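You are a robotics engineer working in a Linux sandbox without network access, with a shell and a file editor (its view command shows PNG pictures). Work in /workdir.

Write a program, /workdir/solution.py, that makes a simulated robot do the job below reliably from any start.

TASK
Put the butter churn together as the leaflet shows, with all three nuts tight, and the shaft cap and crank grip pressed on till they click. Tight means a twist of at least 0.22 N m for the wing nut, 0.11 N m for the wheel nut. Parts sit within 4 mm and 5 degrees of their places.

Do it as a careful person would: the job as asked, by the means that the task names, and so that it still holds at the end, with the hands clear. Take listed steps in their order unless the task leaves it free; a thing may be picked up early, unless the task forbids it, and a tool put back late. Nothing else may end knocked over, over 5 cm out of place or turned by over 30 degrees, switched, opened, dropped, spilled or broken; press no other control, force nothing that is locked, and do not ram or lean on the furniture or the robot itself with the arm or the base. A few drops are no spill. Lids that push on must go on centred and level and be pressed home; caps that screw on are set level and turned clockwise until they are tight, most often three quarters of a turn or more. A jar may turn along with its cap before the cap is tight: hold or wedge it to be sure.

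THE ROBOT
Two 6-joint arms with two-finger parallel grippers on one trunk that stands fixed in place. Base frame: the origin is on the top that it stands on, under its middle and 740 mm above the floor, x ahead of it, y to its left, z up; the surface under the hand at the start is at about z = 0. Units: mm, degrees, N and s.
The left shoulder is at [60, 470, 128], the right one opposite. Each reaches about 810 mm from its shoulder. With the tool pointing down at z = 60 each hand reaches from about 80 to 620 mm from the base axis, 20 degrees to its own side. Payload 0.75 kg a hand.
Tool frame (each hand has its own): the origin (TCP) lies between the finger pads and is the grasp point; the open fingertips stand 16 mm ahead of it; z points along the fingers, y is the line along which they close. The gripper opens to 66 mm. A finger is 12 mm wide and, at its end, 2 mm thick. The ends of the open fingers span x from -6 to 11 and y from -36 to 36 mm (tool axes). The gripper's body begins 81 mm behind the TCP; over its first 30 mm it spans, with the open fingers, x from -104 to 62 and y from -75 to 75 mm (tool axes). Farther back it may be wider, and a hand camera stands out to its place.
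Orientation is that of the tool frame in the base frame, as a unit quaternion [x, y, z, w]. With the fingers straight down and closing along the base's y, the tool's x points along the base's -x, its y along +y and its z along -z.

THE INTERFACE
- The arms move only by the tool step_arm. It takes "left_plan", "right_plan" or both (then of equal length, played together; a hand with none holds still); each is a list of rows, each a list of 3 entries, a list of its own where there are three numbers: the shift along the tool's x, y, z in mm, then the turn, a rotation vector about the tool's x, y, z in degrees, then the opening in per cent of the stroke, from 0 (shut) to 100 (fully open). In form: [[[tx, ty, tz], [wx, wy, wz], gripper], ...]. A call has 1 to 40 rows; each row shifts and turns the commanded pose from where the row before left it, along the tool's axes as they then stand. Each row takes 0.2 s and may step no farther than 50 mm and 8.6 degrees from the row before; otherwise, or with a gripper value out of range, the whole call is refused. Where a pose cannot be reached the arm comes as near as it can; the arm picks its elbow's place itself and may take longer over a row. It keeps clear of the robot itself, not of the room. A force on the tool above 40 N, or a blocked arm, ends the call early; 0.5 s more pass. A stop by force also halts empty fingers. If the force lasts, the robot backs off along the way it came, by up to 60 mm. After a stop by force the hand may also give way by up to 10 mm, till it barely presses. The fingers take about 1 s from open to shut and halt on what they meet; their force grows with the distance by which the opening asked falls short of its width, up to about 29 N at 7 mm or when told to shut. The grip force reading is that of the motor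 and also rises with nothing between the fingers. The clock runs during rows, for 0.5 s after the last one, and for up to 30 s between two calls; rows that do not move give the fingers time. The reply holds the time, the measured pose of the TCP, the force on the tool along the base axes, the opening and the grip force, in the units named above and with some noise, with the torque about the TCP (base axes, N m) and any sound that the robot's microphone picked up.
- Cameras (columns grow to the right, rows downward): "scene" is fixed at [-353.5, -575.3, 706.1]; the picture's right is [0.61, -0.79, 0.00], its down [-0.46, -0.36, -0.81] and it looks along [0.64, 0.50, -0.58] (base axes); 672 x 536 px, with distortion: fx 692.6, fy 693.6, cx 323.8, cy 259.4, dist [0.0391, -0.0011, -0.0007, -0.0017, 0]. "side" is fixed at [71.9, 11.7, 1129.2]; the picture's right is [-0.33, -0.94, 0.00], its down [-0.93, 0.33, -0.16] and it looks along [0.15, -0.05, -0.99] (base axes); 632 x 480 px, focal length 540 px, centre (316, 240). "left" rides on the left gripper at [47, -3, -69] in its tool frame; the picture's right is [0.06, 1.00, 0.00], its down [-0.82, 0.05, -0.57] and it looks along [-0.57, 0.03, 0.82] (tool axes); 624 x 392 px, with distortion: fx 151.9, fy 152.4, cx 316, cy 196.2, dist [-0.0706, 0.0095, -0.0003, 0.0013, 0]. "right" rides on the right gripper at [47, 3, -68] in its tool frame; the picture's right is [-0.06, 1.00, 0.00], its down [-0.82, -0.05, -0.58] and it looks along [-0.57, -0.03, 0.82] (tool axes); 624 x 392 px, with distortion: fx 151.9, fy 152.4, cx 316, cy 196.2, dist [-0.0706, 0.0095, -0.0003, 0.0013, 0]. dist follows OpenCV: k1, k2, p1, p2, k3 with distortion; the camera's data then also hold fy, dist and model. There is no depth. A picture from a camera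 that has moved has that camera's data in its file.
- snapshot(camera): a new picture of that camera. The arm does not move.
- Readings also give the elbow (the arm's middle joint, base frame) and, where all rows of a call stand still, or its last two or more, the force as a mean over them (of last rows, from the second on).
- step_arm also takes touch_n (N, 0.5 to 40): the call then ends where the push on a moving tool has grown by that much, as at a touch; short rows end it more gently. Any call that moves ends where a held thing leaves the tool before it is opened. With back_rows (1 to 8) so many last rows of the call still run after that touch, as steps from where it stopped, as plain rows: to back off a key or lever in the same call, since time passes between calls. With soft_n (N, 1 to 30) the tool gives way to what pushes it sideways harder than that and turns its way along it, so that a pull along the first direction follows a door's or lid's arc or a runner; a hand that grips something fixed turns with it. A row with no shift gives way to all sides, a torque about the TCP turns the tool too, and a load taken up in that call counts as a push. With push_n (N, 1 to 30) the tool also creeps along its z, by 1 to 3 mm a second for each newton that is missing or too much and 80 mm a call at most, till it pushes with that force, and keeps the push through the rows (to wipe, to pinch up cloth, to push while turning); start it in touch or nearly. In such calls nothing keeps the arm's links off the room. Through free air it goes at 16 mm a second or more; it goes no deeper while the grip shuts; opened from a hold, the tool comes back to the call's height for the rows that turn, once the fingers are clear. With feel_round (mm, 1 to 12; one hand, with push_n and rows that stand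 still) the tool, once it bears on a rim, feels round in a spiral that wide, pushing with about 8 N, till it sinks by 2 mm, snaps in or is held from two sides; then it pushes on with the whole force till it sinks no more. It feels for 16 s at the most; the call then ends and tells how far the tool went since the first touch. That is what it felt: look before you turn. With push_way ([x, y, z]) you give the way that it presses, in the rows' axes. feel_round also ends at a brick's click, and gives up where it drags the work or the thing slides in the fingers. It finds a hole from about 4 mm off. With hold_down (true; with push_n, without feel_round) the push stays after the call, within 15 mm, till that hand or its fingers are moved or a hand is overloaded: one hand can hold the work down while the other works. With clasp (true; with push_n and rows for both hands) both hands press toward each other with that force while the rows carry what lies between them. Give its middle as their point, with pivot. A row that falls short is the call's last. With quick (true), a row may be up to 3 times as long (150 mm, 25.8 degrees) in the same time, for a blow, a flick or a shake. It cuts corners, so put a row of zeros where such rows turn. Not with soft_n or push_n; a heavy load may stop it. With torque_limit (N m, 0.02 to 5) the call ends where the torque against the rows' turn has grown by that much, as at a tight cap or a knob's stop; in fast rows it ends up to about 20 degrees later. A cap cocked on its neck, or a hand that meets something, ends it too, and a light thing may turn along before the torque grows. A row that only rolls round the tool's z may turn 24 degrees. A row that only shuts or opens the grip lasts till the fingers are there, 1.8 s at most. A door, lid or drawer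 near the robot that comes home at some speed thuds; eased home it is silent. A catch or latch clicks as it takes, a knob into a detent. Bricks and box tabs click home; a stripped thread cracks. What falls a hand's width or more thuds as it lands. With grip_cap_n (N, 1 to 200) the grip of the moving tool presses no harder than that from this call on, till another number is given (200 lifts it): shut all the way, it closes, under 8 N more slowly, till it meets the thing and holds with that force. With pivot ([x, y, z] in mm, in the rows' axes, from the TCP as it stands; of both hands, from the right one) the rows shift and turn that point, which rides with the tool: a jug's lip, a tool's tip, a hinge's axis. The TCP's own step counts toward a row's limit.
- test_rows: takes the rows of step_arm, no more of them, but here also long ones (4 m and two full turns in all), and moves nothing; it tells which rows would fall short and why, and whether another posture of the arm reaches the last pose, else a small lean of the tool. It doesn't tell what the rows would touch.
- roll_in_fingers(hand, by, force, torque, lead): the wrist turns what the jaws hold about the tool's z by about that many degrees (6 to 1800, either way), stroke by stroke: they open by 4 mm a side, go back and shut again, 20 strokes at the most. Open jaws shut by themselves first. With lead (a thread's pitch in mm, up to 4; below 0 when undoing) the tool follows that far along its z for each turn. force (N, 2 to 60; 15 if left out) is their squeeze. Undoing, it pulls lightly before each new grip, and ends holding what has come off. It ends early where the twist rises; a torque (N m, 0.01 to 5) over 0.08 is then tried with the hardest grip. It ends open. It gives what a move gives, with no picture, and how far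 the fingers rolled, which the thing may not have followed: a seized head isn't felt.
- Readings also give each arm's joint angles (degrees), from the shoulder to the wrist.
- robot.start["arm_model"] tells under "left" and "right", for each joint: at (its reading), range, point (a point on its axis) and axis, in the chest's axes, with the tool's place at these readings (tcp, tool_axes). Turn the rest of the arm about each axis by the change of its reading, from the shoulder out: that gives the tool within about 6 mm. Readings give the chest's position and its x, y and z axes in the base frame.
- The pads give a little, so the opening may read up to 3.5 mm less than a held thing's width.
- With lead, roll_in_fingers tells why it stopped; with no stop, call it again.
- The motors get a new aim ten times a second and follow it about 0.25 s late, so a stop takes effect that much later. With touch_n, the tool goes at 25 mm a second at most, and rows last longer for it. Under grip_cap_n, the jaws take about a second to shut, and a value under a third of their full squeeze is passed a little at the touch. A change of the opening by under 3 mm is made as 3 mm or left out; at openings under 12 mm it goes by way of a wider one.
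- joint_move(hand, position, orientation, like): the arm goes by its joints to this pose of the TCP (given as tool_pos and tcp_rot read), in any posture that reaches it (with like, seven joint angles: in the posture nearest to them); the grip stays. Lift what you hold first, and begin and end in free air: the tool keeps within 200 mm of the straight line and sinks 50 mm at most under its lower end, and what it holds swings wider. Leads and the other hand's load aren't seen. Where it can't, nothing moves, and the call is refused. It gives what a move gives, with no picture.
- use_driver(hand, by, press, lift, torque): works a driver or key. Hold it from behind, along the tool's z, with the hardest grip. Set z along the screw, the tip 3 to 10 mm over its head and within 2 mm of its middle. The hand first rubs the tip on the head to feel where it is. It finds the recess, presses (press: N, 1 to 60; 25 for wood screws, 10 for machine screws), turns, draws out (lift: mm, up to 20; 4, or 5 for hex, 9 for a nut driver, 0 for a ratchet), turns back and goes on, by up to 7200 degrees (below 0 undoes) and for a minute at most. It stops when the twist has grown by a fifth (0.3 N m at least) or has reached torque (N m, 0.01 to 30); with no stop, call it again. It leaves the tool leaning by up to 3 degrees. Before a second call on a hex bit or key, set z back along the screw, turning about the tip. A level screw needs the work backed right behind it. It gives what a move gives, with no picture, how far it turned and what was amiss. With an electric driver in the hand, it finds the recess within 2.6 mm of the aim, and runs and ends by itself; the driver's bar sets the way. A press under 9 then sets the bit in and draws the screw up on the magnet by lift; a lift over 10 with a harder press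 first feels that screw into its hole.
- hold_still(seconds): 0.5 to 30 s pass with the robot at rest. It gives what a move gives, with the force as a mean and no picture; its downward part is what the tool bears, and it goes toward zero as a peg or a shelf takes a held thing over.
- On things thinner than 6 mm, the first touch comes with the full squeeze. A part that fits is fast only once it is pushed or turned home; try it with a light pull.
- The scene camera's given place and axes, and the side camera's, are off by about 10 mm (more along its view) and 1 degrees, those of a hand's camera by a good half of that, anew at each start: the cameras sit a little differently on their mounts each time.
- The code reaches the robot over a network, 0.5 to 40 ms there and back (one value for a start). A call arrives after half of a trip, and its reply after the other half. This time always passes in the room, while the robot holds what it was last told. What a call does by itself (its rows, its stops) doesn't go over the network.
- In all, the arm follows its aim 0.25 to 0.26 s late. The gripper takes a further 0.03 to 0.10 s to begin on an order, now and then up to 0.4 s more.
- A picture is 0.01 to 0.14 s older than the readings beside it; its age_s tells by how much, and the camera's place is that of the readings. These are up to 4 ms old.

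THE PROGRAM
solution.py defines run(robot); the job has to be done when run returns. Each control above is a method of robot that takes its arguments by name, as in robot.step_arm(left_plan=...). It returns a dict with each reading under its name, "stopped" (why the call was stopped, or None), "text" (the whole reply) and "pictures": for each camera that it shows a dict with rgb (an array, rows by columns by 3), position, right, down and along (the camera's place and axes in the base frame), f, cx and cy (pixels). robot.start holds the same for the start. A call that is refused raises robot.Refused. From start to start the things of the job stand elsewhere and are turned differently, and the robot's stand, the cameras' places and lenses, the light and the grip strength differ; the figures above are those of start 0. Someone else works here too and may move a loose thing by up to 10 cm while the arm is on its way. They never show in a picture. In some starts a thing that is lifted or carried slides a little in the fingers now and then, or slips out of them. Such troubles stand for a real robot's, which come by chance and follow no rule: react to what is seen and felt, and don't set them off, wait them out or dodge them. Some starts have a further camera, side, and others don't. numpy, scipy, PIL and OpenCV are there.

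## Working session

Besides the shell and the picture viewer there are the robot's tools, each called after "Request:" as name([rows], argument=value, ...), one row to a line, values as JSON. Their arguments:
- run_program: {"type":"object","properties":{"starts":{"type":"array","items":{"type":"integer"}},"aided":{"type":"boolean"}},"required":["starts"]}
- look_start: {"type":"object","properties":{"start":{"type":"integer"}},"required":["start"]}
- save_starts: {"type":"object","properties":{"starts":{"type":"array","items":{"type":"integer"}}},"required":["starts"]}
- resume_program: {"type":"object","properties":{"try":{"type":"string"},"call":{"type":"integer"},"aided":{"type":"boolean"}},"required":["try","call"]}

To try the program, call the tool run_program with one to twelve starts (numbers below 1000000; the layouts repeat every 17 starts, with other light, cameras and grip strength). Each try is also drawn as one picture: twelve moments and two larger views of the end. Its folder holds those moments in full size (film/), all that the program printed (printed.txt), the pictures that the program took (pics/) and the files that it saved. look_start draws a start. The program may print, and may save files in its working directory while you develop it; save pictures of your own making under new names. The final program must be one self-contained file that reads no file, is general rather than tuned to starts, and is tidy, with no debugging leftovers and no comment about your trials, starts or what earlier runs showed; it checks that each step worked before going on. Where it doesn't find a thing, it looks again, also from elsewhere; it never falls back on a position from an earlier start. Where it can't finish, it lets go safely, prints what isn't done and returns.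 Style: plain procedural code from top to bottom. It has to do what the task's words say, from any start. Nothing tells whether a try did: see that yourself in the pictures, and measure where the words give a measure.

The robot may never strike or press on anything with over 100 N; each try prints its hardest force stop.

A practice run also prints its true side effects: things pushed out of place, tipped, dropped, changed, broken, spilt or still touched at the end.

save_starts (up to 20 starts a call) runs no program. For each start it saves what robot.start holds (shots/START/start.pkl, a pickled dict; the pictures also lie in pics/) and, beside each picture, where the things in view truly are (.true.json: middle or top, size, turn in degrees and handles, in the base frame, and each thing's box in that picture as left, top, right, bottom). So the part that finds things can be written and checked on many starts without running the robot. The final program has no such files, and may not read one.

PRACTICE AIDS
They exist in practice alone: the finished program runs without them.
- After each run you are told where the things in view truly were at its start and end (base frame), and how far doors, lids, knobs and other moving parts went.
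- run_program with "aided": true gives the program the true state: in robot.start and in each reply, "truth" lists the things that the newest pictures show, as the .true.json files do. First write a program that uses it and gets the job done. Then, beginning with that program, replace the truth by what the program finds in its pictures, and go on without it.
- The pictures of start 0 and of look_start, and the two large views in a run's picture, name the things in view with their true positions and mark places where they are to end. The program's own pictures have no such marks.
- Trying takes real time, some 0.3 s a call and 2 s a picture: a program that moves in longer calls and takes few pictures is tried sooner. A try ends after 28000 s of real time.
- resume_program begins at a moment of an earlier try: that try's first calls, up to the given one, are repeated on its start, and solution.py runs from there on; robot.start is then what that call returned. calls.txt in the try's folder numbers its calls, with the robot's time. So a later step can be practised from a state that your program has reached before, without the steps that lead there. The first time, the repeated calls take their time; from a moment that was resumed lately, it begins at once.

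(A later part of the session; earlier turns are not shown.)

```bash
cd /workdir; cat src/h_seat.py src/i_screw.py
```

```text
# ---------------------------------------------------------------- putting a part in its place

# Where each part belongs: the part that it sits on, its place in that one's axes (one for each of its kind), and how
# far above its place it first meets something.
PLACES = {
    "jar": ("base", [(0, 0, 10)], 5.5),
    "shaft": ("jar", [(0, 0, 7)], 24.5),
    "paddle": ("shaft", [(0, 0, 30), (0, 0, 60)], None),
    "seal": ("jar", [(0, 0, 101)], 11),
    "lid": ("base", [(0, 0, 125)], 23),
    "wing nut": ("lid", [(STUD, 0, 14), (-STUD, 0, 14)], 12),
    "cork": ("lid", [(0, CORK_HOLE, 2.5)], 11.5),
    "pinion": ("shaft", [(0, 0, 134)], None),
    "cap": ("shaft", [(0, 0, 151)], None),
    "spacer": ("lid", [(0, AXLE, 14)], 41),
    "wheel": ("lid", [(0, AXLE, 26)], 29),
    "wheel nut": ("lid", [(0, AXLE, 47)], 12),
    "grip": ("wheel", [(CRANK, 0, 13)], 14),
}
SHAFT_LENGTH = 157.5
NUTS = ("wing nut", "wheel nut")
# The steps in degrees by which parts that fit only in certain turns are twisted where they stall.
TWISTS = {"lid": 0.8, "paddle": 3, "pinion": 3.5, "wheel": 2.3}
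# How far beside the place that was seen each further try is aimed, in the part's axes.
NUDGES = 1.2 * np.array([[0, 0, 0], [0, 0, 0], [1, 0, 0], [-1, 0, 0], [0, 1, 0], [0, -1, 0]])


def lid_yaw():
    """The lid's turn on the studs that has its axle on the far side."""
    axes = named("base").axes
    return bearing(axes[:, 0]) + 180 * (axes[0, 1] < 0)


def seat_of(part):
    """Where a part belongs as the churn stands now: its place, the mouth where it starts on, and the turns that fit."""
    host, places, entry = PLACES[part.name]
    host, shaft = named(host), named("shaft")
    p = host.p + host.axes @ places[part.slot]
    mouth = shaft.p + SHAFT_LENGTH * shaft.axes[:, 2] if entry is None or part.name == "lid" else p + entry * UP
    if part.name == "lid":
        yaws = [lid_yaw(), lid_yaw() + 180]
    elif part.name in ("paddle", "pinion"):
        yaws = bearing(shaft.axes[:, 0]) + np.arange(0, 360, 90)
    elif part.name == "wheel":
        pinion = named("pinion")
        line = bearing(p - pinion.p)
        tooth = wrap(bearing(pinion.axes[:, 0]) + 18 - line, 36)
        yaws = line - tooth * 10 / 32 + 11.25 * np.array([8, -8, 6, -6, 4, -4, 2, -2, 0])
    else:
        yaws = range(0, 360, 15)
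    return Record(p=p, mouth=mouth, turns=[rot_z(yaw) for yaw in yaws])


def best_turn(arm, part, grasp, seat, balls):
    """The cost and the axes of the handiest turn in which a grasp can bring the part to its seat, or None."""
    lowest = at_height(seat.p, release_level(part, seat))
    rise = max(seat.mouth[2] + 15 - lowest[2], grasp.rise + 10, {"jar": 150, "shaft": 125, "seal": 80}.get(part.name, 0))
    costs = [strain_of_pose(arm, *holding_pose(grasp, lowest, axes), rise, grasp.opening, balls, 0.5) for axes in seat.turns]
    extra = 100 if part.name == "lid" else 1.5 if part.name == "wheel" else 0
    return min(((cost + extra * n, n, axes) for n, (cost, axes) in enumerate(zip(costs, seat.turns)) if cost is not None), default=None)


def release_level(part, seat):
    """The paddles slide the last of their way down the shaft by themselves."""
    return max(seat.p[2], 94) if part.name == "paddle" else seat.p[2]


def plan_fitting(arm, part, seat):
    """A grasp that suits both ends of the part's way: its cost, the arm and the grasp; or None."""
    pitches = (0,) if part.name in NUTS else PITCHES + (40,) * (part.name == "shaft")
    balls, best = things(but=part), None
    for grasp in ranked_grasps(arm, part, pitches):
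        if best and best[0] < grasp.cost + 2:
            break
        turn = best_turn(arm, part, grasp, seat, balls)
        if turn and (best is None or turn[0] + grasp.cost < best[0]):
            best = turn[0] + grasp.cost, arm, grasp
    return best


def plan_bringing(part, seat):
    """A plan for setting a part down nearer to being fitted: upright and handy if it can be, else at least elsewhere."""
    spots = free_spots(part, [np.array([np.r_[named("base").p, 110]])])
    handy = [spot for spot in spots if norm((spot - world.worker.shoulder)[:2]) < 560]
    away = [spot for spot in sorted(spots, key=lambda spot: norm(spot - world.worker.shoulder)) if norm(spot - part.p) > 50]
    return (plan_shifting(part, handy, lambda rest: upright(rest) and plan_fitting(world.worker, rest, seat))
            or plan_shifting(part, away, upright) or plan_shifting(part, away, can_be_taken)
            or plan_shifting(part, world.dice.permutation(away), lambda rest: True))


def fetch(part, seat):
    """Takes the part with the hand that can best put it on; first brings it within reach, or stands it up, if need be."""
    for _ in range(5):
        examine(part)
        if part.p[2] < 9 and not part.in_holder and not can_be_taken(part) and make_room(part):
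            continue
        plans = [plan for arm in world.arms for plan in [upright(part) and plan_fitting(arm, part, seat)] if plan]
        if plans:
            _, arm, grasp = min(plans, key=lambda plan: plan[0])
            take(arm, part, grasp)
            return arm
        plan = plan_bringing(part, seat)
        if not plan:
            break
        shift_part(part, *plan)
    raise Trouble("the %s cannot be taken" % part.name)


def gauge(view, parts):
    """How far a view shows fitted parts from where they are taken to be."""
    tracks = [track for part in parts for track in edge_tracks([view], part.shape, part.p, part.axes,
                                                               neighbours(part), part.p, np.eye(3))]
    total, stiffness = np.zeros(3), np.array([0.5, 0.5, 8.0])
    for reach in (3, 2, 2) if tracks else ():
        shifted = [(slopes, pixels + motion[:, :, :3] @ total, normals, motion) for slopes, pixels, normals, motion in tracks]
        misfit, weight, change = edge_misfits(shifted, reach)
        a, step = change[:, :3], np.zeros(3)
        for _ in range(3):
            w = weight / (1 + ((misfit - a @ step) / 0.6) ** 2) / 1.5 ** 2
            step = np.linalg.solve(a.T @ (a * w[:, None]) + np.diag(stiffness), a.T @ (w * misfit) - total * stiffness)
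        total += step
    return at_height(total, 0)


def landmarks(part):
    """The fitted parts by which a part is lined up with its mouth."""
    names = {"jar": ["base"], "shaft": ["jar"], "paddle": ["shaft"], "seal": ["jar", "base"], "lid": ["base", "seal"],
             "wing nut": ["lid", "base"], "pinion": ["lid", "shaft"], "cap": ["lid", "pinion", "shaft"],
             "wheel nut": ["lid", "wheel"], "grip": ["lid", "wheel"]}.get(part.name, ["lid"])
    return [named(name) for name in names]


def lower_to(arm, z):
    """Lowers the held part till its foot is at height z; tells whether it got there."""
    carry_along(arm)
    there = sink(arm, arm.p[2] - arm.held.p[2] + z)
    carry_along(arm)
    return there


def ease_down(arm, z, enough):
    """Lowers the held part toward height z, and twists it to and fro while it stalls above enough; tells whether it got past."""
    part = arm.held
    lower_to(arm, z)
    for side in (1, 1, 1, -1, -1, -1, -1, -1, -1, 1, 1, 1) if part.name in TWISTS else ():
        if part.p[2] < enough:
            break
        shift(arm, np.zeros(3), side * TWISTS[part.name] * UP, part.p)
        lower_to(arm, z)
        note('  twist', side, part.p[2] - enough, arm.force)
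    return part.p[2] < enough


def feel_for_mouth(arm):
    """Lets the held part feel round for the mouth that it stands on."""
    take_readings(world.robot.step_arm(**{arm.name + "_plan": [[[0, 0, 0], [0, 0, 0], 0]] * 3}, push_n=5, feel_round=3,
                                       push_way=(-arm.axes[2]).tolist()))
    arm.aim, arm.rows, arm.level = arm.q.copy(), np.inf, arm.p[2]
    note('felt', world.reply["stopped"])
    check_hold(arm)
    carry_along(arm)


def beside(arm, part, axes):
    """How far from its mouth a held part is looked at: the bearing must not be behind the shaft's collar, which looks like it."""
    side = axes @ part.in_hand_axes[1]
    return 22 * (part.name == "shaft") * np.sign(side @ (arm.shoulder - named("base").p)) * side


def start_on(arm, part, seat, axes, mouth, guides, back=16):
    """Lines the held part up over a mouth by sight of some fitted parts, and lowers it till it has entered.

    Gives up at once, and tells so, if the part has slid in the fingers."""
    hover, depth = mouth + 5 * UP, 12 if part.name == "shaft" else 3
    entered = max(mouth[2] - depth, seat.p[2] + 1.5 + 1.5 * (part.name == "cap"))
    holes = np.array([(0, 0, 0)] + (PLACES["wing nut"][1] if part.name == "lid" and back < 16 else []))
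    for attempt, nudge in enumerate(NUDGES):
        settle(arm, *holding_pose(part, hover + 0.25 * back * UP + beside(arm, part, axes), axes), 1.5, back=back, tries=2)
        view = look(arm)
        measure_hold(arm, view)
        if has_slid(part):
            move_to(arm, arm.p + 15 * UP)
            return False
        if part.name == "jar" and refit(Record(**vars(named("base")), stands_for=named("base")), [view], 1) < 0.2:
            raise Trouble("the base is not where it was")
        off = gauge(view, guides)
        miss = settle(arm, *holding_pose(part, hover + off + axes @ nudge, axes), 0.5, part.in_hand + holes @ part.in_hand_axes.T, back)
        note('gauge', off, 'miss', miss.ravel(), seen(part.name))
        if not ease_down(arm, max(mouth[2] - depth - 3, seat.p[2] - 3), entered) and attempt % 2 and part.shape.radius < 25:
            feel_for_mouth(arm)
        note('entered', part.p - mouth, arm.force)
        if part.p[2] < entered and norm((part.p - mouth)[:2]) < 6:
            return True
        relax(arm)
        move_to(arm, arm.p + (0.75 * back + max(mouth[2] - part.p[2], 0)) * UP)
    raise Trouble("the %s does not go on" % part.name)


def put_on(arm, part, seat):
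    """Brings the held part down into its place, as far as it will go; the hand keeps hold of it."""
    for slides in range(3):
        turn = best_turn(arm, part, part.grasp, seat, things(but=part))
        if turn is None:
            raise Trouble("the %s cannot be brought to its place" % part.name)
        axes = turn[2]
        if part.name in NUTS:
            axes = rot_z(joints_for(arm, *holding_pose(part, seat.p, axes))[5] + 150) @ axes
        travel(arm, *holding_pose(part, seat.mouth + 20 * UP + beside(arm, part, axes), axes))
        if start_on(arm, part, seat, axes, seat.mouth, landmarks(part)):
            break
        if part.shape.radius < 25 and part.name != "shaft" or slides == 2:
            raise Trouble("the %s has slid in the fingers" % part.name)
    if part.name == "lid":
        studs = seat.p + PLACES["lid"][2] * UP
        ease_down(arm, studs[2] + 7, studs[2] + 9)
        if not start_on(arm, part, seat, axes, studs, [named("base")], 8):
            raise Trouble("the lid has slid in the fingers")
    if part.name not in NUTS:
        level = release_level(part, seat)
        ease_down(arm, level - 3, level + 2.5)
        if part.name == "cap" and world.clicks == part.clicks:
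            bear_down(arm, part.p, 16)
        else:
            ease_off(arm, 4)
    note('down', part.p - seat.p, arm.force)


# ---------------------------------------------------------------- screwing and pressing

# For each nut: the thread's pitch, and the twist in N m, beyond the wrist's own friction, at which it is left.
THREADS = {"wing nut": (1.25, 0.45), "wheel nut": (1.0, 0.2)}


def wind(arm, nut, angle, pitch, pace, **options):
    """Takes the hand clockwise round the nut's axis, pace degrees a row, sinking by pitch a turn; gives the angle made."""
    count, roll = int(abs(angle) / pace) + 1, arm.q[5]
    joints = np.array([joints_for(arm, *holding_pose(nut.grasp, sunk(nut, pitch * a / 360), rot_z(-a) @ nut.axes))
                       for a in np.linspace(0, angle, count + 1)])
    joints[:, 5] = np.unwrap(joints[:, 5], period=360)
    stopped = drive(arm, arm.aim + joints[1:] - joints[0], still=1, **options)
    return arm.q[5] - roll, stopped


def sunk(nut, by):
    return at_height(nut.p, max(nut.p[2] - by, nut.floor))


def turn_nut(arm, nut, angle, pace, **options):
    pitch = THREADS[nut.name][0]
    made, stopped = wind(arm, nut, angle, pitch, pace, **options)
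    nut.p, nut.axes = sunk(nut, pitch * made / 360), rot_z(-made) @ nut.axes
    return made, stopped


def holds_nut(arm, nut):
    return nut.grasp.width - 6 < arm.opening < nut.grasp.width + 3


def close_on_nut(arm, nut):
    """Lines the open fingers up with a nut on its thread, by sight, and shuts them on it."""
    for _ in range(3):
        p, axes, support = fit([look(arm)], nut.shape, nut.p, nut.axes, [2, 2, 0.2, 0, 0, nut.shape.period / 2])
        note('  off', (nut.p - arm.p) @ arm.axes - nut.grasp.in_hand, p - nut.p, rot_vector(axes @ nut.axes.T)[2])
        if is_seen(nut, support):
            past_stop = arm.q[5] - rot_vector(axes @ nut.axes.T)[2] < -160
            nut.p, nut.axes = at_height(p, max(p[2], nut.floor)), rot_z(-nut.shape.period * past_stop) @ axes
        edge_up(arm, *holding_pose(nut.grasp, nut.p, nut.axes))
        set_fingers(arm, 0)
        note('afresh', arm.opening, '%.1f' % arm.q[5], (nut.p - arm.p) @ arm.axes, '%.2f' % support, nut.p, seen(nut.name))
        if holds_nut(arm, nut):
            return
        set_fingers(arm, 2 * nut.shape.radius + 7)
    leave_nut(arm, nut)
    nut.found = nut.fitted
    raise Trouble("the %s is not on its thread" % nut.name)


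def grip_afresh(arm, nut):
    relax(arm)
    set_fingers(arm, 2 * nut.shape.radius + 7)
    arm.rows = np.inf
    reset_aim(arm)
    back = (arm.q[5] + 150) // nut.shape.period * nut.shape.period
    wind(arm, nut, -back, 0, 7)
    nut.axes = rot_z(back) @ nut.axes
    close_on_nut(arm, nut)


def twist(arm):
    return world.reply[arm.name + "_moment"][2]


def screw(arm, nut, most):
    """Turns a nut on by so many degrees at most, in small steps once it drags; tells whether it has become tight."""
    tight = THREADS[nut.name][1]
    total, idle, dragging = 0, [0.14], 0
    while total < most - 10:
        if arm.q[5] > (160 if dragging else 110) or not holds_nut(arm, nut):
            grip_afresh(arm, nut)
        if dragging:
            total += max(turn_nut(arm, nut, 4, 4)[0], 1)
            dragging = 15 if twist(arm) > np.median(idle) + 0.1 else dragging - 1
            note('  ', twist(arm), arm.opening)
            if twist(arm) > np.median(idle) + tight and holds_nut(arm, nut):
                return True
            continue
        pace = 7 if nut.p[2] > nut.floor + 2 else 4.8
        made, stopped = turn_nut(arm, nut, min(150 - arm.q[5], most - total), pace, torque_limit=0.5 * tight)
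        total += max(made, 10)
        note('stroke %.0f' % total, bool(stopped), twist(arm))
        if stopped or twist(arm) > np.median(idle) + 0.1:
            dragging = 15
        else:
            idle.append(twist(arm))
    return False


def catch_thread(arm, nut, seat):
    """Sets the held nut on its thread and gives it a first turn, till a light pull shows that it has caught."""
    for _ in range(3):
        put_on(arm, nut, seat)
        nut.p, nut.axes, nut.floor = at_height(nut.p, seat.p[2] + 7), rot_z(bearing(nut.axes[:, 0])), seat.p[2]
        turn_nut(arm, nut, 150 - arm.q[5], 7, torque_limit=0.5 * THREADS[nut.name][1])
        relax(arm)
        z = arm.p[2]
        shift(arm, 9 * UP, still=1)
        note('pull test', arm.p[2] - z, arm.force)
        if arm.p[2] < z + 4:
            return shift(arm, -9 * UP, still=1)
        move_to(arm, arm.p + 15 * UP)
    raise Trouble("the %s does not catch its thread" % nut.name)


def reach_for_nut(nut):
    """Shuts the fingers of a hand on a nut that is on its thread; gives the arm."""
    choices = [(arm is not world.worker, joints_for(arm, grasp.p, grasp.axes)[5], arm, grasp)
               for arm in world.arms for grasp in ranked_grasps(arm, nut, [0])]
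    if not choices:
        raise Trouble("the %s cannot be reached" % nut.name)
    _, _, arm, nut.grasp = min(choices, key=lambda choice: choice[:2])
    make_way(arm)
    set_fingers(arm, 2 * nut.shape.radius + 7)
    travel(arm, nut.grasp.p + 30 * UP, nut.grasp.axes)
    move_to(arm, nut.grasp.p, nut.grasp.axes, 8)
    close_on_nut(arm, nut)
    return arm


def leave_nut(arm, nut):
    relax(arm)
    set_fingers(arm, 2 * nut.shape.radius + 7)
    move_to(arm, arm.p + 40 * UP)


def poise(at, opening, yaws):
    """The handiest arm and pose with the fingertips at a point of the churn."""
    balls = things()
    poses = [(arm, at - axes @ [PAD, 0, 16], axes, pitch) for arm in world.arms for pitch in (0, 10, 20) for yaw in yaws
             for axes in [facing(yaw, pitch)]]
    costs = [strain_of_pose(arm, p + 14 * UP, axes, 14, opening, balls, -5) for arm, p, axes, _ in poses]
    costs = [(cost + 2 * pitch + 20 * (arm is not world.worker) + 0.1 * norm(rot_vector(axes @ arm.axes.T)), n)
             for n, (cost, (arm, _, axes, pitch)) in enumerate(zip(costs, poses)) if cost is not None]
    if not costs:
        raise Trouble("the top of the churn cannot be reached")
    arm, p, axes, _ = poses[min(costs)[1]]
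    make_way(arm)
    set_fingers(arm, opening)
    travel(arm, p + 22 * UP, axes)
    return arm, p, axes


def press(part, force):
    """Presses down on a part's top with the shut fingertips."""
    top = part.p + part.axes[:, 2] * (part.shape.height - 10)
    arm, p, axes = poise(top, 0, range(0, 360, 15))
    settle(arm, p + 7 * UP, axes, 0.8, back=10, tries=4)
    shift(arm, -8 * UP)
    bear_down(arm, top, force)
    relax(arm)
    move_to(arm, p + 25 * UP, axes, 8)


def rock_wheel(wheel):
    """Nudges the crank pin to and fro, so that the wheel's teeth drop in between the pinion's."""
    pin = wheel.p + wheel.axes @ [CRANK, 0, 19]
    out = bearing(pin - wheel.p)
    arm, p, axes = poise(pin, 14, (out, out + 180))
    settle(arm, p + 14 * UP, axes, 1.0, back=10, tries=3)
    shift(arm, p - arm.p)
    for side in (1, -1, 0):
        move_to(arm, p + polar(13 * side, out + 90), axes, 1.5)
    move_to(arm, p + 25 * UP, axes, 8)
```

```bash
cd /workdir; cat src/m_steps.py src/z_main.py src/l_base.py
```

```text
# ---------------------------------------------------------------- the steps of the leaflet

ORDER = ("jar", "shaft", "paddle", "paddle", "seal", "lid", "wing nut", "wing nut", "cork", "pinion", "cap", "spacer",
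         "wheel", "wheel nut", "grip")
URGES = {"cap": 2, "grip": 4, "wheel": 3, "wing nut": 9, "wheel nut": 9}
PUSHES = {"cork": 22, "cap": 35, "grip": 42}


def follow_shaft(views):
    """Brings the shaft's lean and turn up to date. The lid holds it upright; a paddle shows its turn best."""
    shaft, lid, paddle = named("shaft"), named("lid"), named("paddle")
    if lid.fitted:
        shaft.p, yaw = at_height(lid.p, shaft.p[2]), bearing(shaft.axes[:, 0])
        _, axes, support = fit(views, world.shapes["shaft's top"], shaft.p, rot_z(yaw), [0.6, 0.6, 0, 0, 0, 40])
        turn = wrap(bearing(axes[:, 0]) - yaw, 90) * (support > 0.25)
        shaft.axes = rot_z(yaw + (turn if abs(turn) > 14 else 0.4 * turn))
    else:
        shaft.p, shaft.axes, support = fit(views, shaft.shape, shaft.p, shaft.axes,
                                           [0.7, 0.7, 0, 0.7, 0.7, 2 if paddle.fitted else 30], neighbours(shaft))
    note('shaft', shaft.p - named("base").p, shaft.axes[:, 2], bearing(shaft.axes[:, 0]), '%.2f' % support, seen('shaft'))


def move_churn(host, p, axes):
    """Takes all that is on the churn along to a new pose of its base or lid."""
    turn, pivot = axes @ host.axes.T, host.p
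    for part in world.parts:
        if part.fitted or part.p[2] > 15 and norm((part.p - pivot)[:2]) < 100:
            part.p, part.axes = p + turn @ (part.p - pivot), turn @ part.axes


def find_churn(host):
    """Looks for the churn from high above, in many places and turns round those that it had."""
    if not named("jar").fitted:
        return place_base()
    views = look_round(world.worker, at_height(host.p, 130), 220, (72, 60), (-50, 50))
    starts = [host.p + polar(22 * ring, a) for ring in range(4) for a in np.linspace(0, 360, 6 * ring + 1)[:max(6 * ring, 1)]]
    p, axes, support = max((fit(views, host.shape, start, rot_z(turn) @ host.axes, [8, 8, 0, 0, 0, 8])
                            for start in starts for turn in range(-44, 45, 22)), key=lambda fitted: fitted[2])
    note('find churn', p - host.p, rot_vector(axes @ host.axes.T)[2], support)
    if support > 0.25:
        move_churn(host, p, axes)


def look_at_churn(part):
    """Looks at the churn round a part's place and brings the poses of all fitted parts up to date; gives the views."""
    base, shaft, lid, pinion, wheel = (named(name) for name in ("base", "shaft", "lid", "pinion", "wheel"))
    arm = world.worker
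    make_way(arm)
    if part.name == "jar":
        views = look_round(arm, base.p + 60 * UP, 200, (52, 65), (-45, 45))
    else:
        target = at_height((base.p + seat_of(part).p) / 2, 160 if lid.fitted else 130)
        views = look_round(arm, target, 105 if lid.fitted else 120, (32, 45), (-70, 0, 70))
    host = lid if lid.fitted else base
    support, p, axes = 0, host.p, host.axes
    for spread in (3, 10):
        if support < 0.4:
            fitted = fit(views, host.shape, host.p, host.axes, [spread, spread, 0, 0, 0, 2 * spread], neighbours(host))
            p, axes, support = fitted if fitted[2] > support else (p, axes, support)
    note('churn', host.name, len(views), p - host.p, rot_vector(axes @ host.axes.T)[2], '%.2f' % support)
    if support < 0.3:
        find_churn(host)
        raise Trouble("the churn is not where it was")
    move_churn(host, p, axes)
    if shaft.fitted and norm((pinion.p - base.p)[:2]) > 30:
        follow_shaft(views)
    if pinion.fitted and not wheel.fitted:
        _, pinion.axes, support = fit(views, pinion.shape, pinion.p, pinion.axes, [0.7, 0.7, 0, 0, 0, 14], neighbours(pinion))
        note('pinion', bearing(pinion.axes[:, 0]), '%.2f' % support, seen('pinion'))
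    if wheel.fitted and norm((named("grip").p - base.p)[:2]) > 90:
        _, wheel.axes, support = fit(views, wheel.shape, wheel.p, wheel.axes, [0.7, 0.7, 0, 0, 0, 5], neighbours(wheel))
        find_pin(wheel, views)
        note('wheel', bearing(wheel.axes[:, 0]), '%.2f' % support, seen('wheel'))
    return views


def is_seated(part):
    """Looks at a part that was let go on the churn; tells whether it sits in its place, and keeps its pose if not."""
    let_go_at = part.p[2]
    views = look_at_churn(part)
    seat = seat_of(part)
    shape = world.shapes["wheel nut from afar"] if part.name == "wheel nut" else part.shape
    yaw, above = bearing(part.axes[:, 0]), max(let_go_at - seat.p[2], 6)
    turn = {"lid": 2, "wheel": 6, "paddle": 14, "pinion": 14, "shaft": 30, "wing nut": 45}.get(part.name, 0)
    others = neighbours(Record(p=seat.p, stands_for=part))
    aside = 3.5 if part.name == "grip" else 1.5
    home = fit(views, shape, seat.p, rot_z(yaw), [aside, aside, 0.7, 1, 1, turn], others)
    high = fit(views, shape, seat.p + (above / 2 + 2) * UP, rot_z(yaw), [aside + 0.5, aside + 0.5, above / 3, 4, 4, turn], others)
    part.p, part.axes, support = high if high[2] > home[2] + 0.04 else home
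    if part.name == "grip" and is_seen(part, support):  # pressing turns the wheel
        named("wheel").axes = rot_z(bearing(part.p - named("wheel").p))
        seat = seat_of(part)
    off, tilt = part.p - seat.p, np.arccos(min(part.axes[2, 2], 1)) / DEG
    note('seated?', part.name, 'home', home[0] - seat.p, '%.2f' % home[2], 'high', high[0] - seat.p, '%.2f' % high[2], 'tilt %.1f' % tilt, seen(part.name))
    part.found = is_seen(part, support)
    if not part.found:
        part.p, part.dropped = at_height(seat.p, let_go_at), True
        return False
    seated = norm(off[:2]) < 3.5 and off[2] < 2.2 and tilt < 4
    if seated:
        part.p = at_height(part.p, seat.p[2])
    if seated and part.name != "shaft":
        part.axes = rot_z(bearing(part.axes[:, 0]))
    if seated and part.name == "paddle":
        shaft = named("shaft")
        shaft.axes = rot_z(wrap(bearing(part.axes[:, 0]) - bearing(shaft.axes[:, 0]), 90)) @ shaft.axes
    return seated


def tighten(nut, arm=None):
    arm, world.churn_seen = arm or reach_for_nut(nut), False
    tight = screw(arm, nut, 360 * (nut.p[2] - nut.floor + 3) / THREADS[nut.name][0])
    leave_nut(arm, nut)
    lid, p = named("lid"), nut.p
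    move_churn(lid, lid.p + at_height(p - seat_of(nut).p, 0), lid.axes)
    nut.p = p
    if not tight:
        raise Trouble("the %s does not become tight" % nut.name)


def tighten_first_nut():
    if not world.churn_seen:
        look_at_churn(named("wing nut"))
    tighten(named("wing nut"))


def screw_on(arm, nut, seat):
    """Screws a nut down that is on its thread. The first wing nut stops short, so that it does not lever the lid up."""
    nut.p, nut.axes, nut.floor = at_height(nut.p, min(nut.p[2], seat.p[2] + 7)), rot_z(bearing(nut.axes[:, 0])), seat.p[2]
    arm = arm or reach_for_nut(nut)
    arm.held = None
    if nut.name == "wing nut" and nut.slot == 0:
        screw(arm, nut, 360 * max(nut.p[2] - nut.floor - 0.4, 0.5) / THREADS[nut.name][0])
        leave_nut(arm, nut)
    else:
        tighten(nut, arm)


def is_started(part, seat):
    """Whether a part is on its stud, axle or shaft, or in its hole, already."""
    return part.found and upright(part) and norm((part.p - seat.p)[:2]) < 4 and seat.p[2] - 3 < part.p[2] < seat.mouth[2] + 1


def fit_part(part):
    """One try at a step of the leaflet. A part that is half way on is urged on a few times, and then taken off again."""
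    arm = next((arm for arm in world.arms if arm.held is part), None)
    if not part.found and norm((part.p - named("base").p)[:2]) < 130 and part.p[2] > 15:
        is_seated(part)
    elif not (world.churn_seen or arm):
        look_at_churn(part)
    seat, world.churn_seen = seat_of(part), False
    if arm or not is_started(part, seat):
        arm, part.urged, part.clicks = arm or fetch(part, seat), 0, world.clicks
        if part.name in NUTS:
            catch_thread(arm, part, seat)
        else:
            put_on(arm, part, seat)
            let_go(arm)
    elif part.urged < URGES.get(part.name, 1) or part.name in ("cap", "grip") and world.clicks > part.clicks:
        part.urged += 1
    else:
        fetch(part, seat)
        raise Trouble("the %s has to be put on anew" % part.name)
    if part.name in NUTS:
        screw_on(arm, part, seat)
    elif part.name in PUSHES and world.clicks == part.clicks:
        part.p, part.axes = at_height(part.p, max(part.p[2], seat.p[2])), np.eye(3)
        press(part, PUSHES[part.name])
    elif part.name == "wheel" and not arm:
        rock_wheel(part)
    if not is_seated(part):
        raise Trouble("the %s does not sit in its place" % part.name)
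    if part.name in ("cap", "grip") and world.clicks == part.clicks:
        raise Trouble("the %s has not clicked" % part.name)
    part.fitted = world.churn_seen = True


def empty_hands():
    """Sets down what a hand still holds, but for the shaft, which cannot stand; lifts fingers that have shut on nothing."""
    for arm in world.arms:
        if arm.held and arm.held.name != "shaft":
            put_back(arm)
        elif arm.grip == 0 and not arm.held:
            follow(arm, raised(arm, arm.q, arm.p[2] + 40), 10)
            arm.grip = 20


def keep_trying(action, *arguments):
    """Does a step, and starts it again from where things are when something goes amiss."""
    lost = 0
    for world.setbacks in range(12):
        try:
            empty_hands()
            return action(*arguments)
        except (Trouble, world.robot.Refused) as trouble:
            note('TROUBLE', trouble)
            lost += isinstance(trouble, Missing)
            if world.setbacks == 11 or lost == 2:
                raise
            print("Trying again:", trouble)


def make_parts():
    world.shapes, world.worker, world.churn_seen, world.leaflet_balls = make_shapes(), None, False, np.zeros((0, 4))
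    world.parts = [Record(name=name, slot=slot, shape=world.shapes[name], p=np.zeros(3), axes=np.eye(3), found=False,
                          fitted=False, dropped=False, looked_at=[], urged=0, clicks=0, in_holder=name == "shaft")
                   for name in list(COLOURS) + ["shaft"] for slot in range(max(ORDER.count(name), 1))]


def prepare():
    place_base()
    clear_round_churn()
    named("base").fitted = True


def steps():
    """The job as a list of what is to be done: its name, the function and its arguments."""
    todo = [("finding the parts", survey), ("placing the base", prepare)]
    for n, name in enumerate(ORDER):
        part = named(name, ORDER[:n].count(name))
        todo.append(("the " + name, fit_part, part))
        if name == "wing nut" and part.slot == 1:
            todo.append(("tightening the first wing nut", tighten_first_nut))
    return todo


def clear_hands():
    """Sets down whatever is still held, the shaft in its holder, and takes both hands away."""
    for arm in world.arms:
        try:
            if arm.held is named("shaft"):
                set_down(arm, named("holder").p + 20 * UP, rot_z(bearing(arm.held.axes[:, 0])))
            empty_hands()
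            park(arm)
        except (Trouble, world.robot.Refused) as trouble:
            print("The %s hand is not parked: %s" % (arm.name, trouble))


def run(robot):
    set_up(robot)
    make_parts()
    todo = steps()
    try:
        while todo:
            keep_trying(*todo[0][1:])
            del todo[0]
        print("The churn is put together.")
    except Exception as trouble:
        print("Giving up:", trouble)
        print("Not done:", ", ".join(name for name, *_ in todo))
    clear_hands()


# ---------------------------------------------------------------- making room, and drawing the base within reach

WORK_REACH = 465, 500, 515  # how far from a shoulder the hand can stand upright over the shaft, the axle and a stud
TRAIL = 110  # the base swings in behind the stud that it is drawn by, like a trailer of this length


def overreach(p, axes, arm):
    """By how much a base with this pose stands too far from an arm."""
    axle = p + AXLE * np.sign(axes[0, 1]) * axes[:, 1]
    stud = p + STUD * np.sign(axes[:, 0] @ (p - arm.shoulder)) * axes[:, 0]
    return (norm((np.array([p, axle, stud]) - arm.shoulder)[:, :2]) - WORK_REACH).max()


def drawn(p, axes, arm, length):
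    """The poses (place, axes, stud) through which the base goes while its nearer stud is drawn toward a shoulder."""
    side = np.sign(axes[:, 0] @ (arm.shoulder - p))
    stud, poses = p + side * STUD * axes[:, 0], []
    way = polar(1, bearing(arm.shoulder - stud))
    for _ in range(int(length / 10)):
        axes = rot_z(10 / TRAIL * np.cross(side * axes[:, 0], way)[2] / DEG) @ axes
        stud = stud + 10 * way
        poses.append((stud - side * STUD * axes[:, 0], axes, stud))
    return poses


def in_the_way(base, poses):
    """The things that the base, or the hand on its stud, would come too near on this way, and by how much."""
    others = [(part, footprint(part)) for part in world.parts if part.found and part is not base and part.name != "shaft"]
    others.append((None, np.vstack([TRUNK[TRUNK[:, 2] < 150], world.leaflet_balls[world.leaflet_balls[:, 2] < 60]]) * [1, 1, 0, 1]))
    near = []
    for part, balls in others:
        gaps = np.array([(box_gap((balls[:, :3] - p) @ axes, (-95, -65, -99), (95, 65, 99)) - balls[:, 3]).min()
                         for p, axes, _ in [(base.p, base.axes, None)] + poses])
        lack = (np.minimum(gaps[0] - 1, 10 + 0.5 * np.arange(len(gaps))) - gaps).max()
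        if part and part.name == "holder":
            lack = max([lack] + [60 - norm(stud - part.p) for _, _, stud in poses])
        if lack > 0:
            near.append((part, lack))
    return near


def shaft_pitch(p):
    """How far the hand that takes the shaft must lean to bring it over this place."""
    arm = nearest_arm(named("shaft").p)
    out = bearing(p - arm.shoulder)
    return next((pitch for pitch in range(0, 45, 5) if within_reach(arm, at_height(p, 280), facing(out, pitch), 594)), 200)


def plan_drawing(base):
    """The arm that is to work on the churn, the next pull (arm, length), the base's way, and the parts in that way."""
    plans = []
    for worker, helper in (world.arms, world.arms[::-1]):
        for first in (0, 30, 60, 90, 120):
            poses = drawn(base.p, base.axes, helper, first)
            p, axes = poses[-1][:2] if poses else (base.p, base.axes)
            if first or overreach(p, axes, worker) > 10:
                onward = drawn(p, axes, worker, 400)
                poses += onward[:1 + sum(overreach(*pose[:2], worker) > 0 for pose in onward)]
            near = in_the_way(base, poses)
            cost = sum(1 + 0.5 * lack if part is None or part.name == "holder" else 1.5 if part.name == "jar" else 1 for part, lack in near)
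            cost += len(poses) / 15 + 0.7 * (first > 0) + shaft_pitch(poses[-1][0] if poses else p) / 14
            cost -= 0.5 * (worker is world.worker)
            plans.append((cost, len(plans), worker, (helper, first) if first else (worker, 10 * len(poses)), poses,
                          [part for part, _ in near if part and part.name != "holder"]))
    note('plans', [(plan[2].name, round(plan[0], 1), plan[3][1], len(plan[4]), [part.name for part in plan[5]]) for plan in sorted(plans)[:4]])
    return min(plans)[2:]


def pull_base(arm, base, length):
    """Draws the base toward the arm's shoulder by its nearer stud."""
    stud = min((base.p + base.axes @ [side * STUD, 0, 85] for side in (1, -1)), key=lambda p: norm(p - arm.shoulder))
    out, balls = bearing(stud - arm.shoulder), things(but=base)
    poses = [(strain_of_pose(arm, stud - PAD * axes[:, 0], axes, 100, 30, balls, 5), pitch, turn, axes)
             for pitch in range(0, 45, 10) for turn in range(-90, 91, 30) for axes in [facing(out + turn, pitch)]]
    poses = [(cost + 0.5 * pitch + 0.1 * abs(turn), turn, pitch, axes) for cost, pitch, turn, axes in poses if cost is not None]
    if not poses:
        raise Trouble("the base cannot be taken hold of")
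    axes = min(poses)[3]
    grip = stud - PAD * axes[:, 0]
    make_way(arm)
    set_fingers(arm, 30)
    travel(arm, grip + 100 * UP, axes)
    if refit(base, [look(arm)], 2) < 0.25:
        raise Trouble("the base is not where it was")
    settle(arm, grip + 90 * UP, axes, 1.5, tries=2)
    move_to(arm, grip)
    set_fingers(arm, 0)
    start, poses = arm.p, drawn(base.p, base.axes, arm, length + 40)
    for _ in range(length // 15 + 4 if arm.opening > 2 else 0):
        left = length - norm((arm.p - start)[:2])
        if left < 5 or shift(arm, polar(-min(left, 25), out) + (start[2] - arm.p[2]) * UP, step=5):
            break
        note('pull', arm.p - start, arm.force)
    relax(arm)
    set_fingers(arm, 30)
    base.p, base.axes, _ = poses[np.clip(int(norm((arm.p - start)[:2]) / 10 - 0.5), 0, len(poses) - 1)]
    move_to(arm, arm.p + 95 * UP)
    views = look_round(arm, base.p + 30 * UP, 260, (60, 72), (0,))
    expected = base.p, bearing(base.axes[:, 0])
    base.found = refit(base, views, 9) > 0.3
    note('pulled', base.found, base.p - expected[0], bearing(base.axes[:, 0]) - expected[1], seen('base'))


def place_base():
    """Draws the base to where one arm can work on it from above, clearing its way first."""
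    base = named("base")
    for _ in range(16):
        examine(base)
        world.worker, (arm, length), poses, blocking = plan_drawing(base)
        if not poses:
            return
        way = [np.array([np.r_[p + axes @ [x, 0, 0], 85] for p, axes, _ in poses for x in (-45, 45)] + [np.r_[poses[-1][0], 135]])]
        while blocking:
            cleared = next((part for part in blocking if clear_away(part, way)), None)
            if cleared is None:
                break
            blocking = [part for part in blocking if part is not cleared]
        pull_base(arm, base, length if length < 110 else 80)
    raise Trouble("the base cannot be brought within reach")


def clear_round_churn():
    """Moves away the parts that no hand could get at once the churn stands."""
    base = named("base")
    stand_ins = [Record(**{**vars(named(name)), "p": base.p + z * UP, "axes": rot_z(lid_yaw()), "found": True})
                 for name, z in (("jar", 10), ("lid", 125))]
    stand_ins.append(Record(**{**vars(named("wheel")), "p": stand_ins[1].p + stand_ins[1].axes @ [0, AXLE, 26]}))
    for part in sorted(world.parts, key=lambda part: -norm(part.p - base.p)):
        if part.name in GRIPS and part.name not in ("jar", "shaft") and norm(part.p - base.p) < 220:
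            others = [other for other in world.parts if other.name in ("base", "holder") or other is part]
            everything, world.parts = world.parts, others + stand_ins
            cramped = not can_be_taken(part)
            world.parts = everything
            if cramped:
                note('cramped', part.name)
                clear_away(part, [np.array([np.r_[base.p, 140]])])
```

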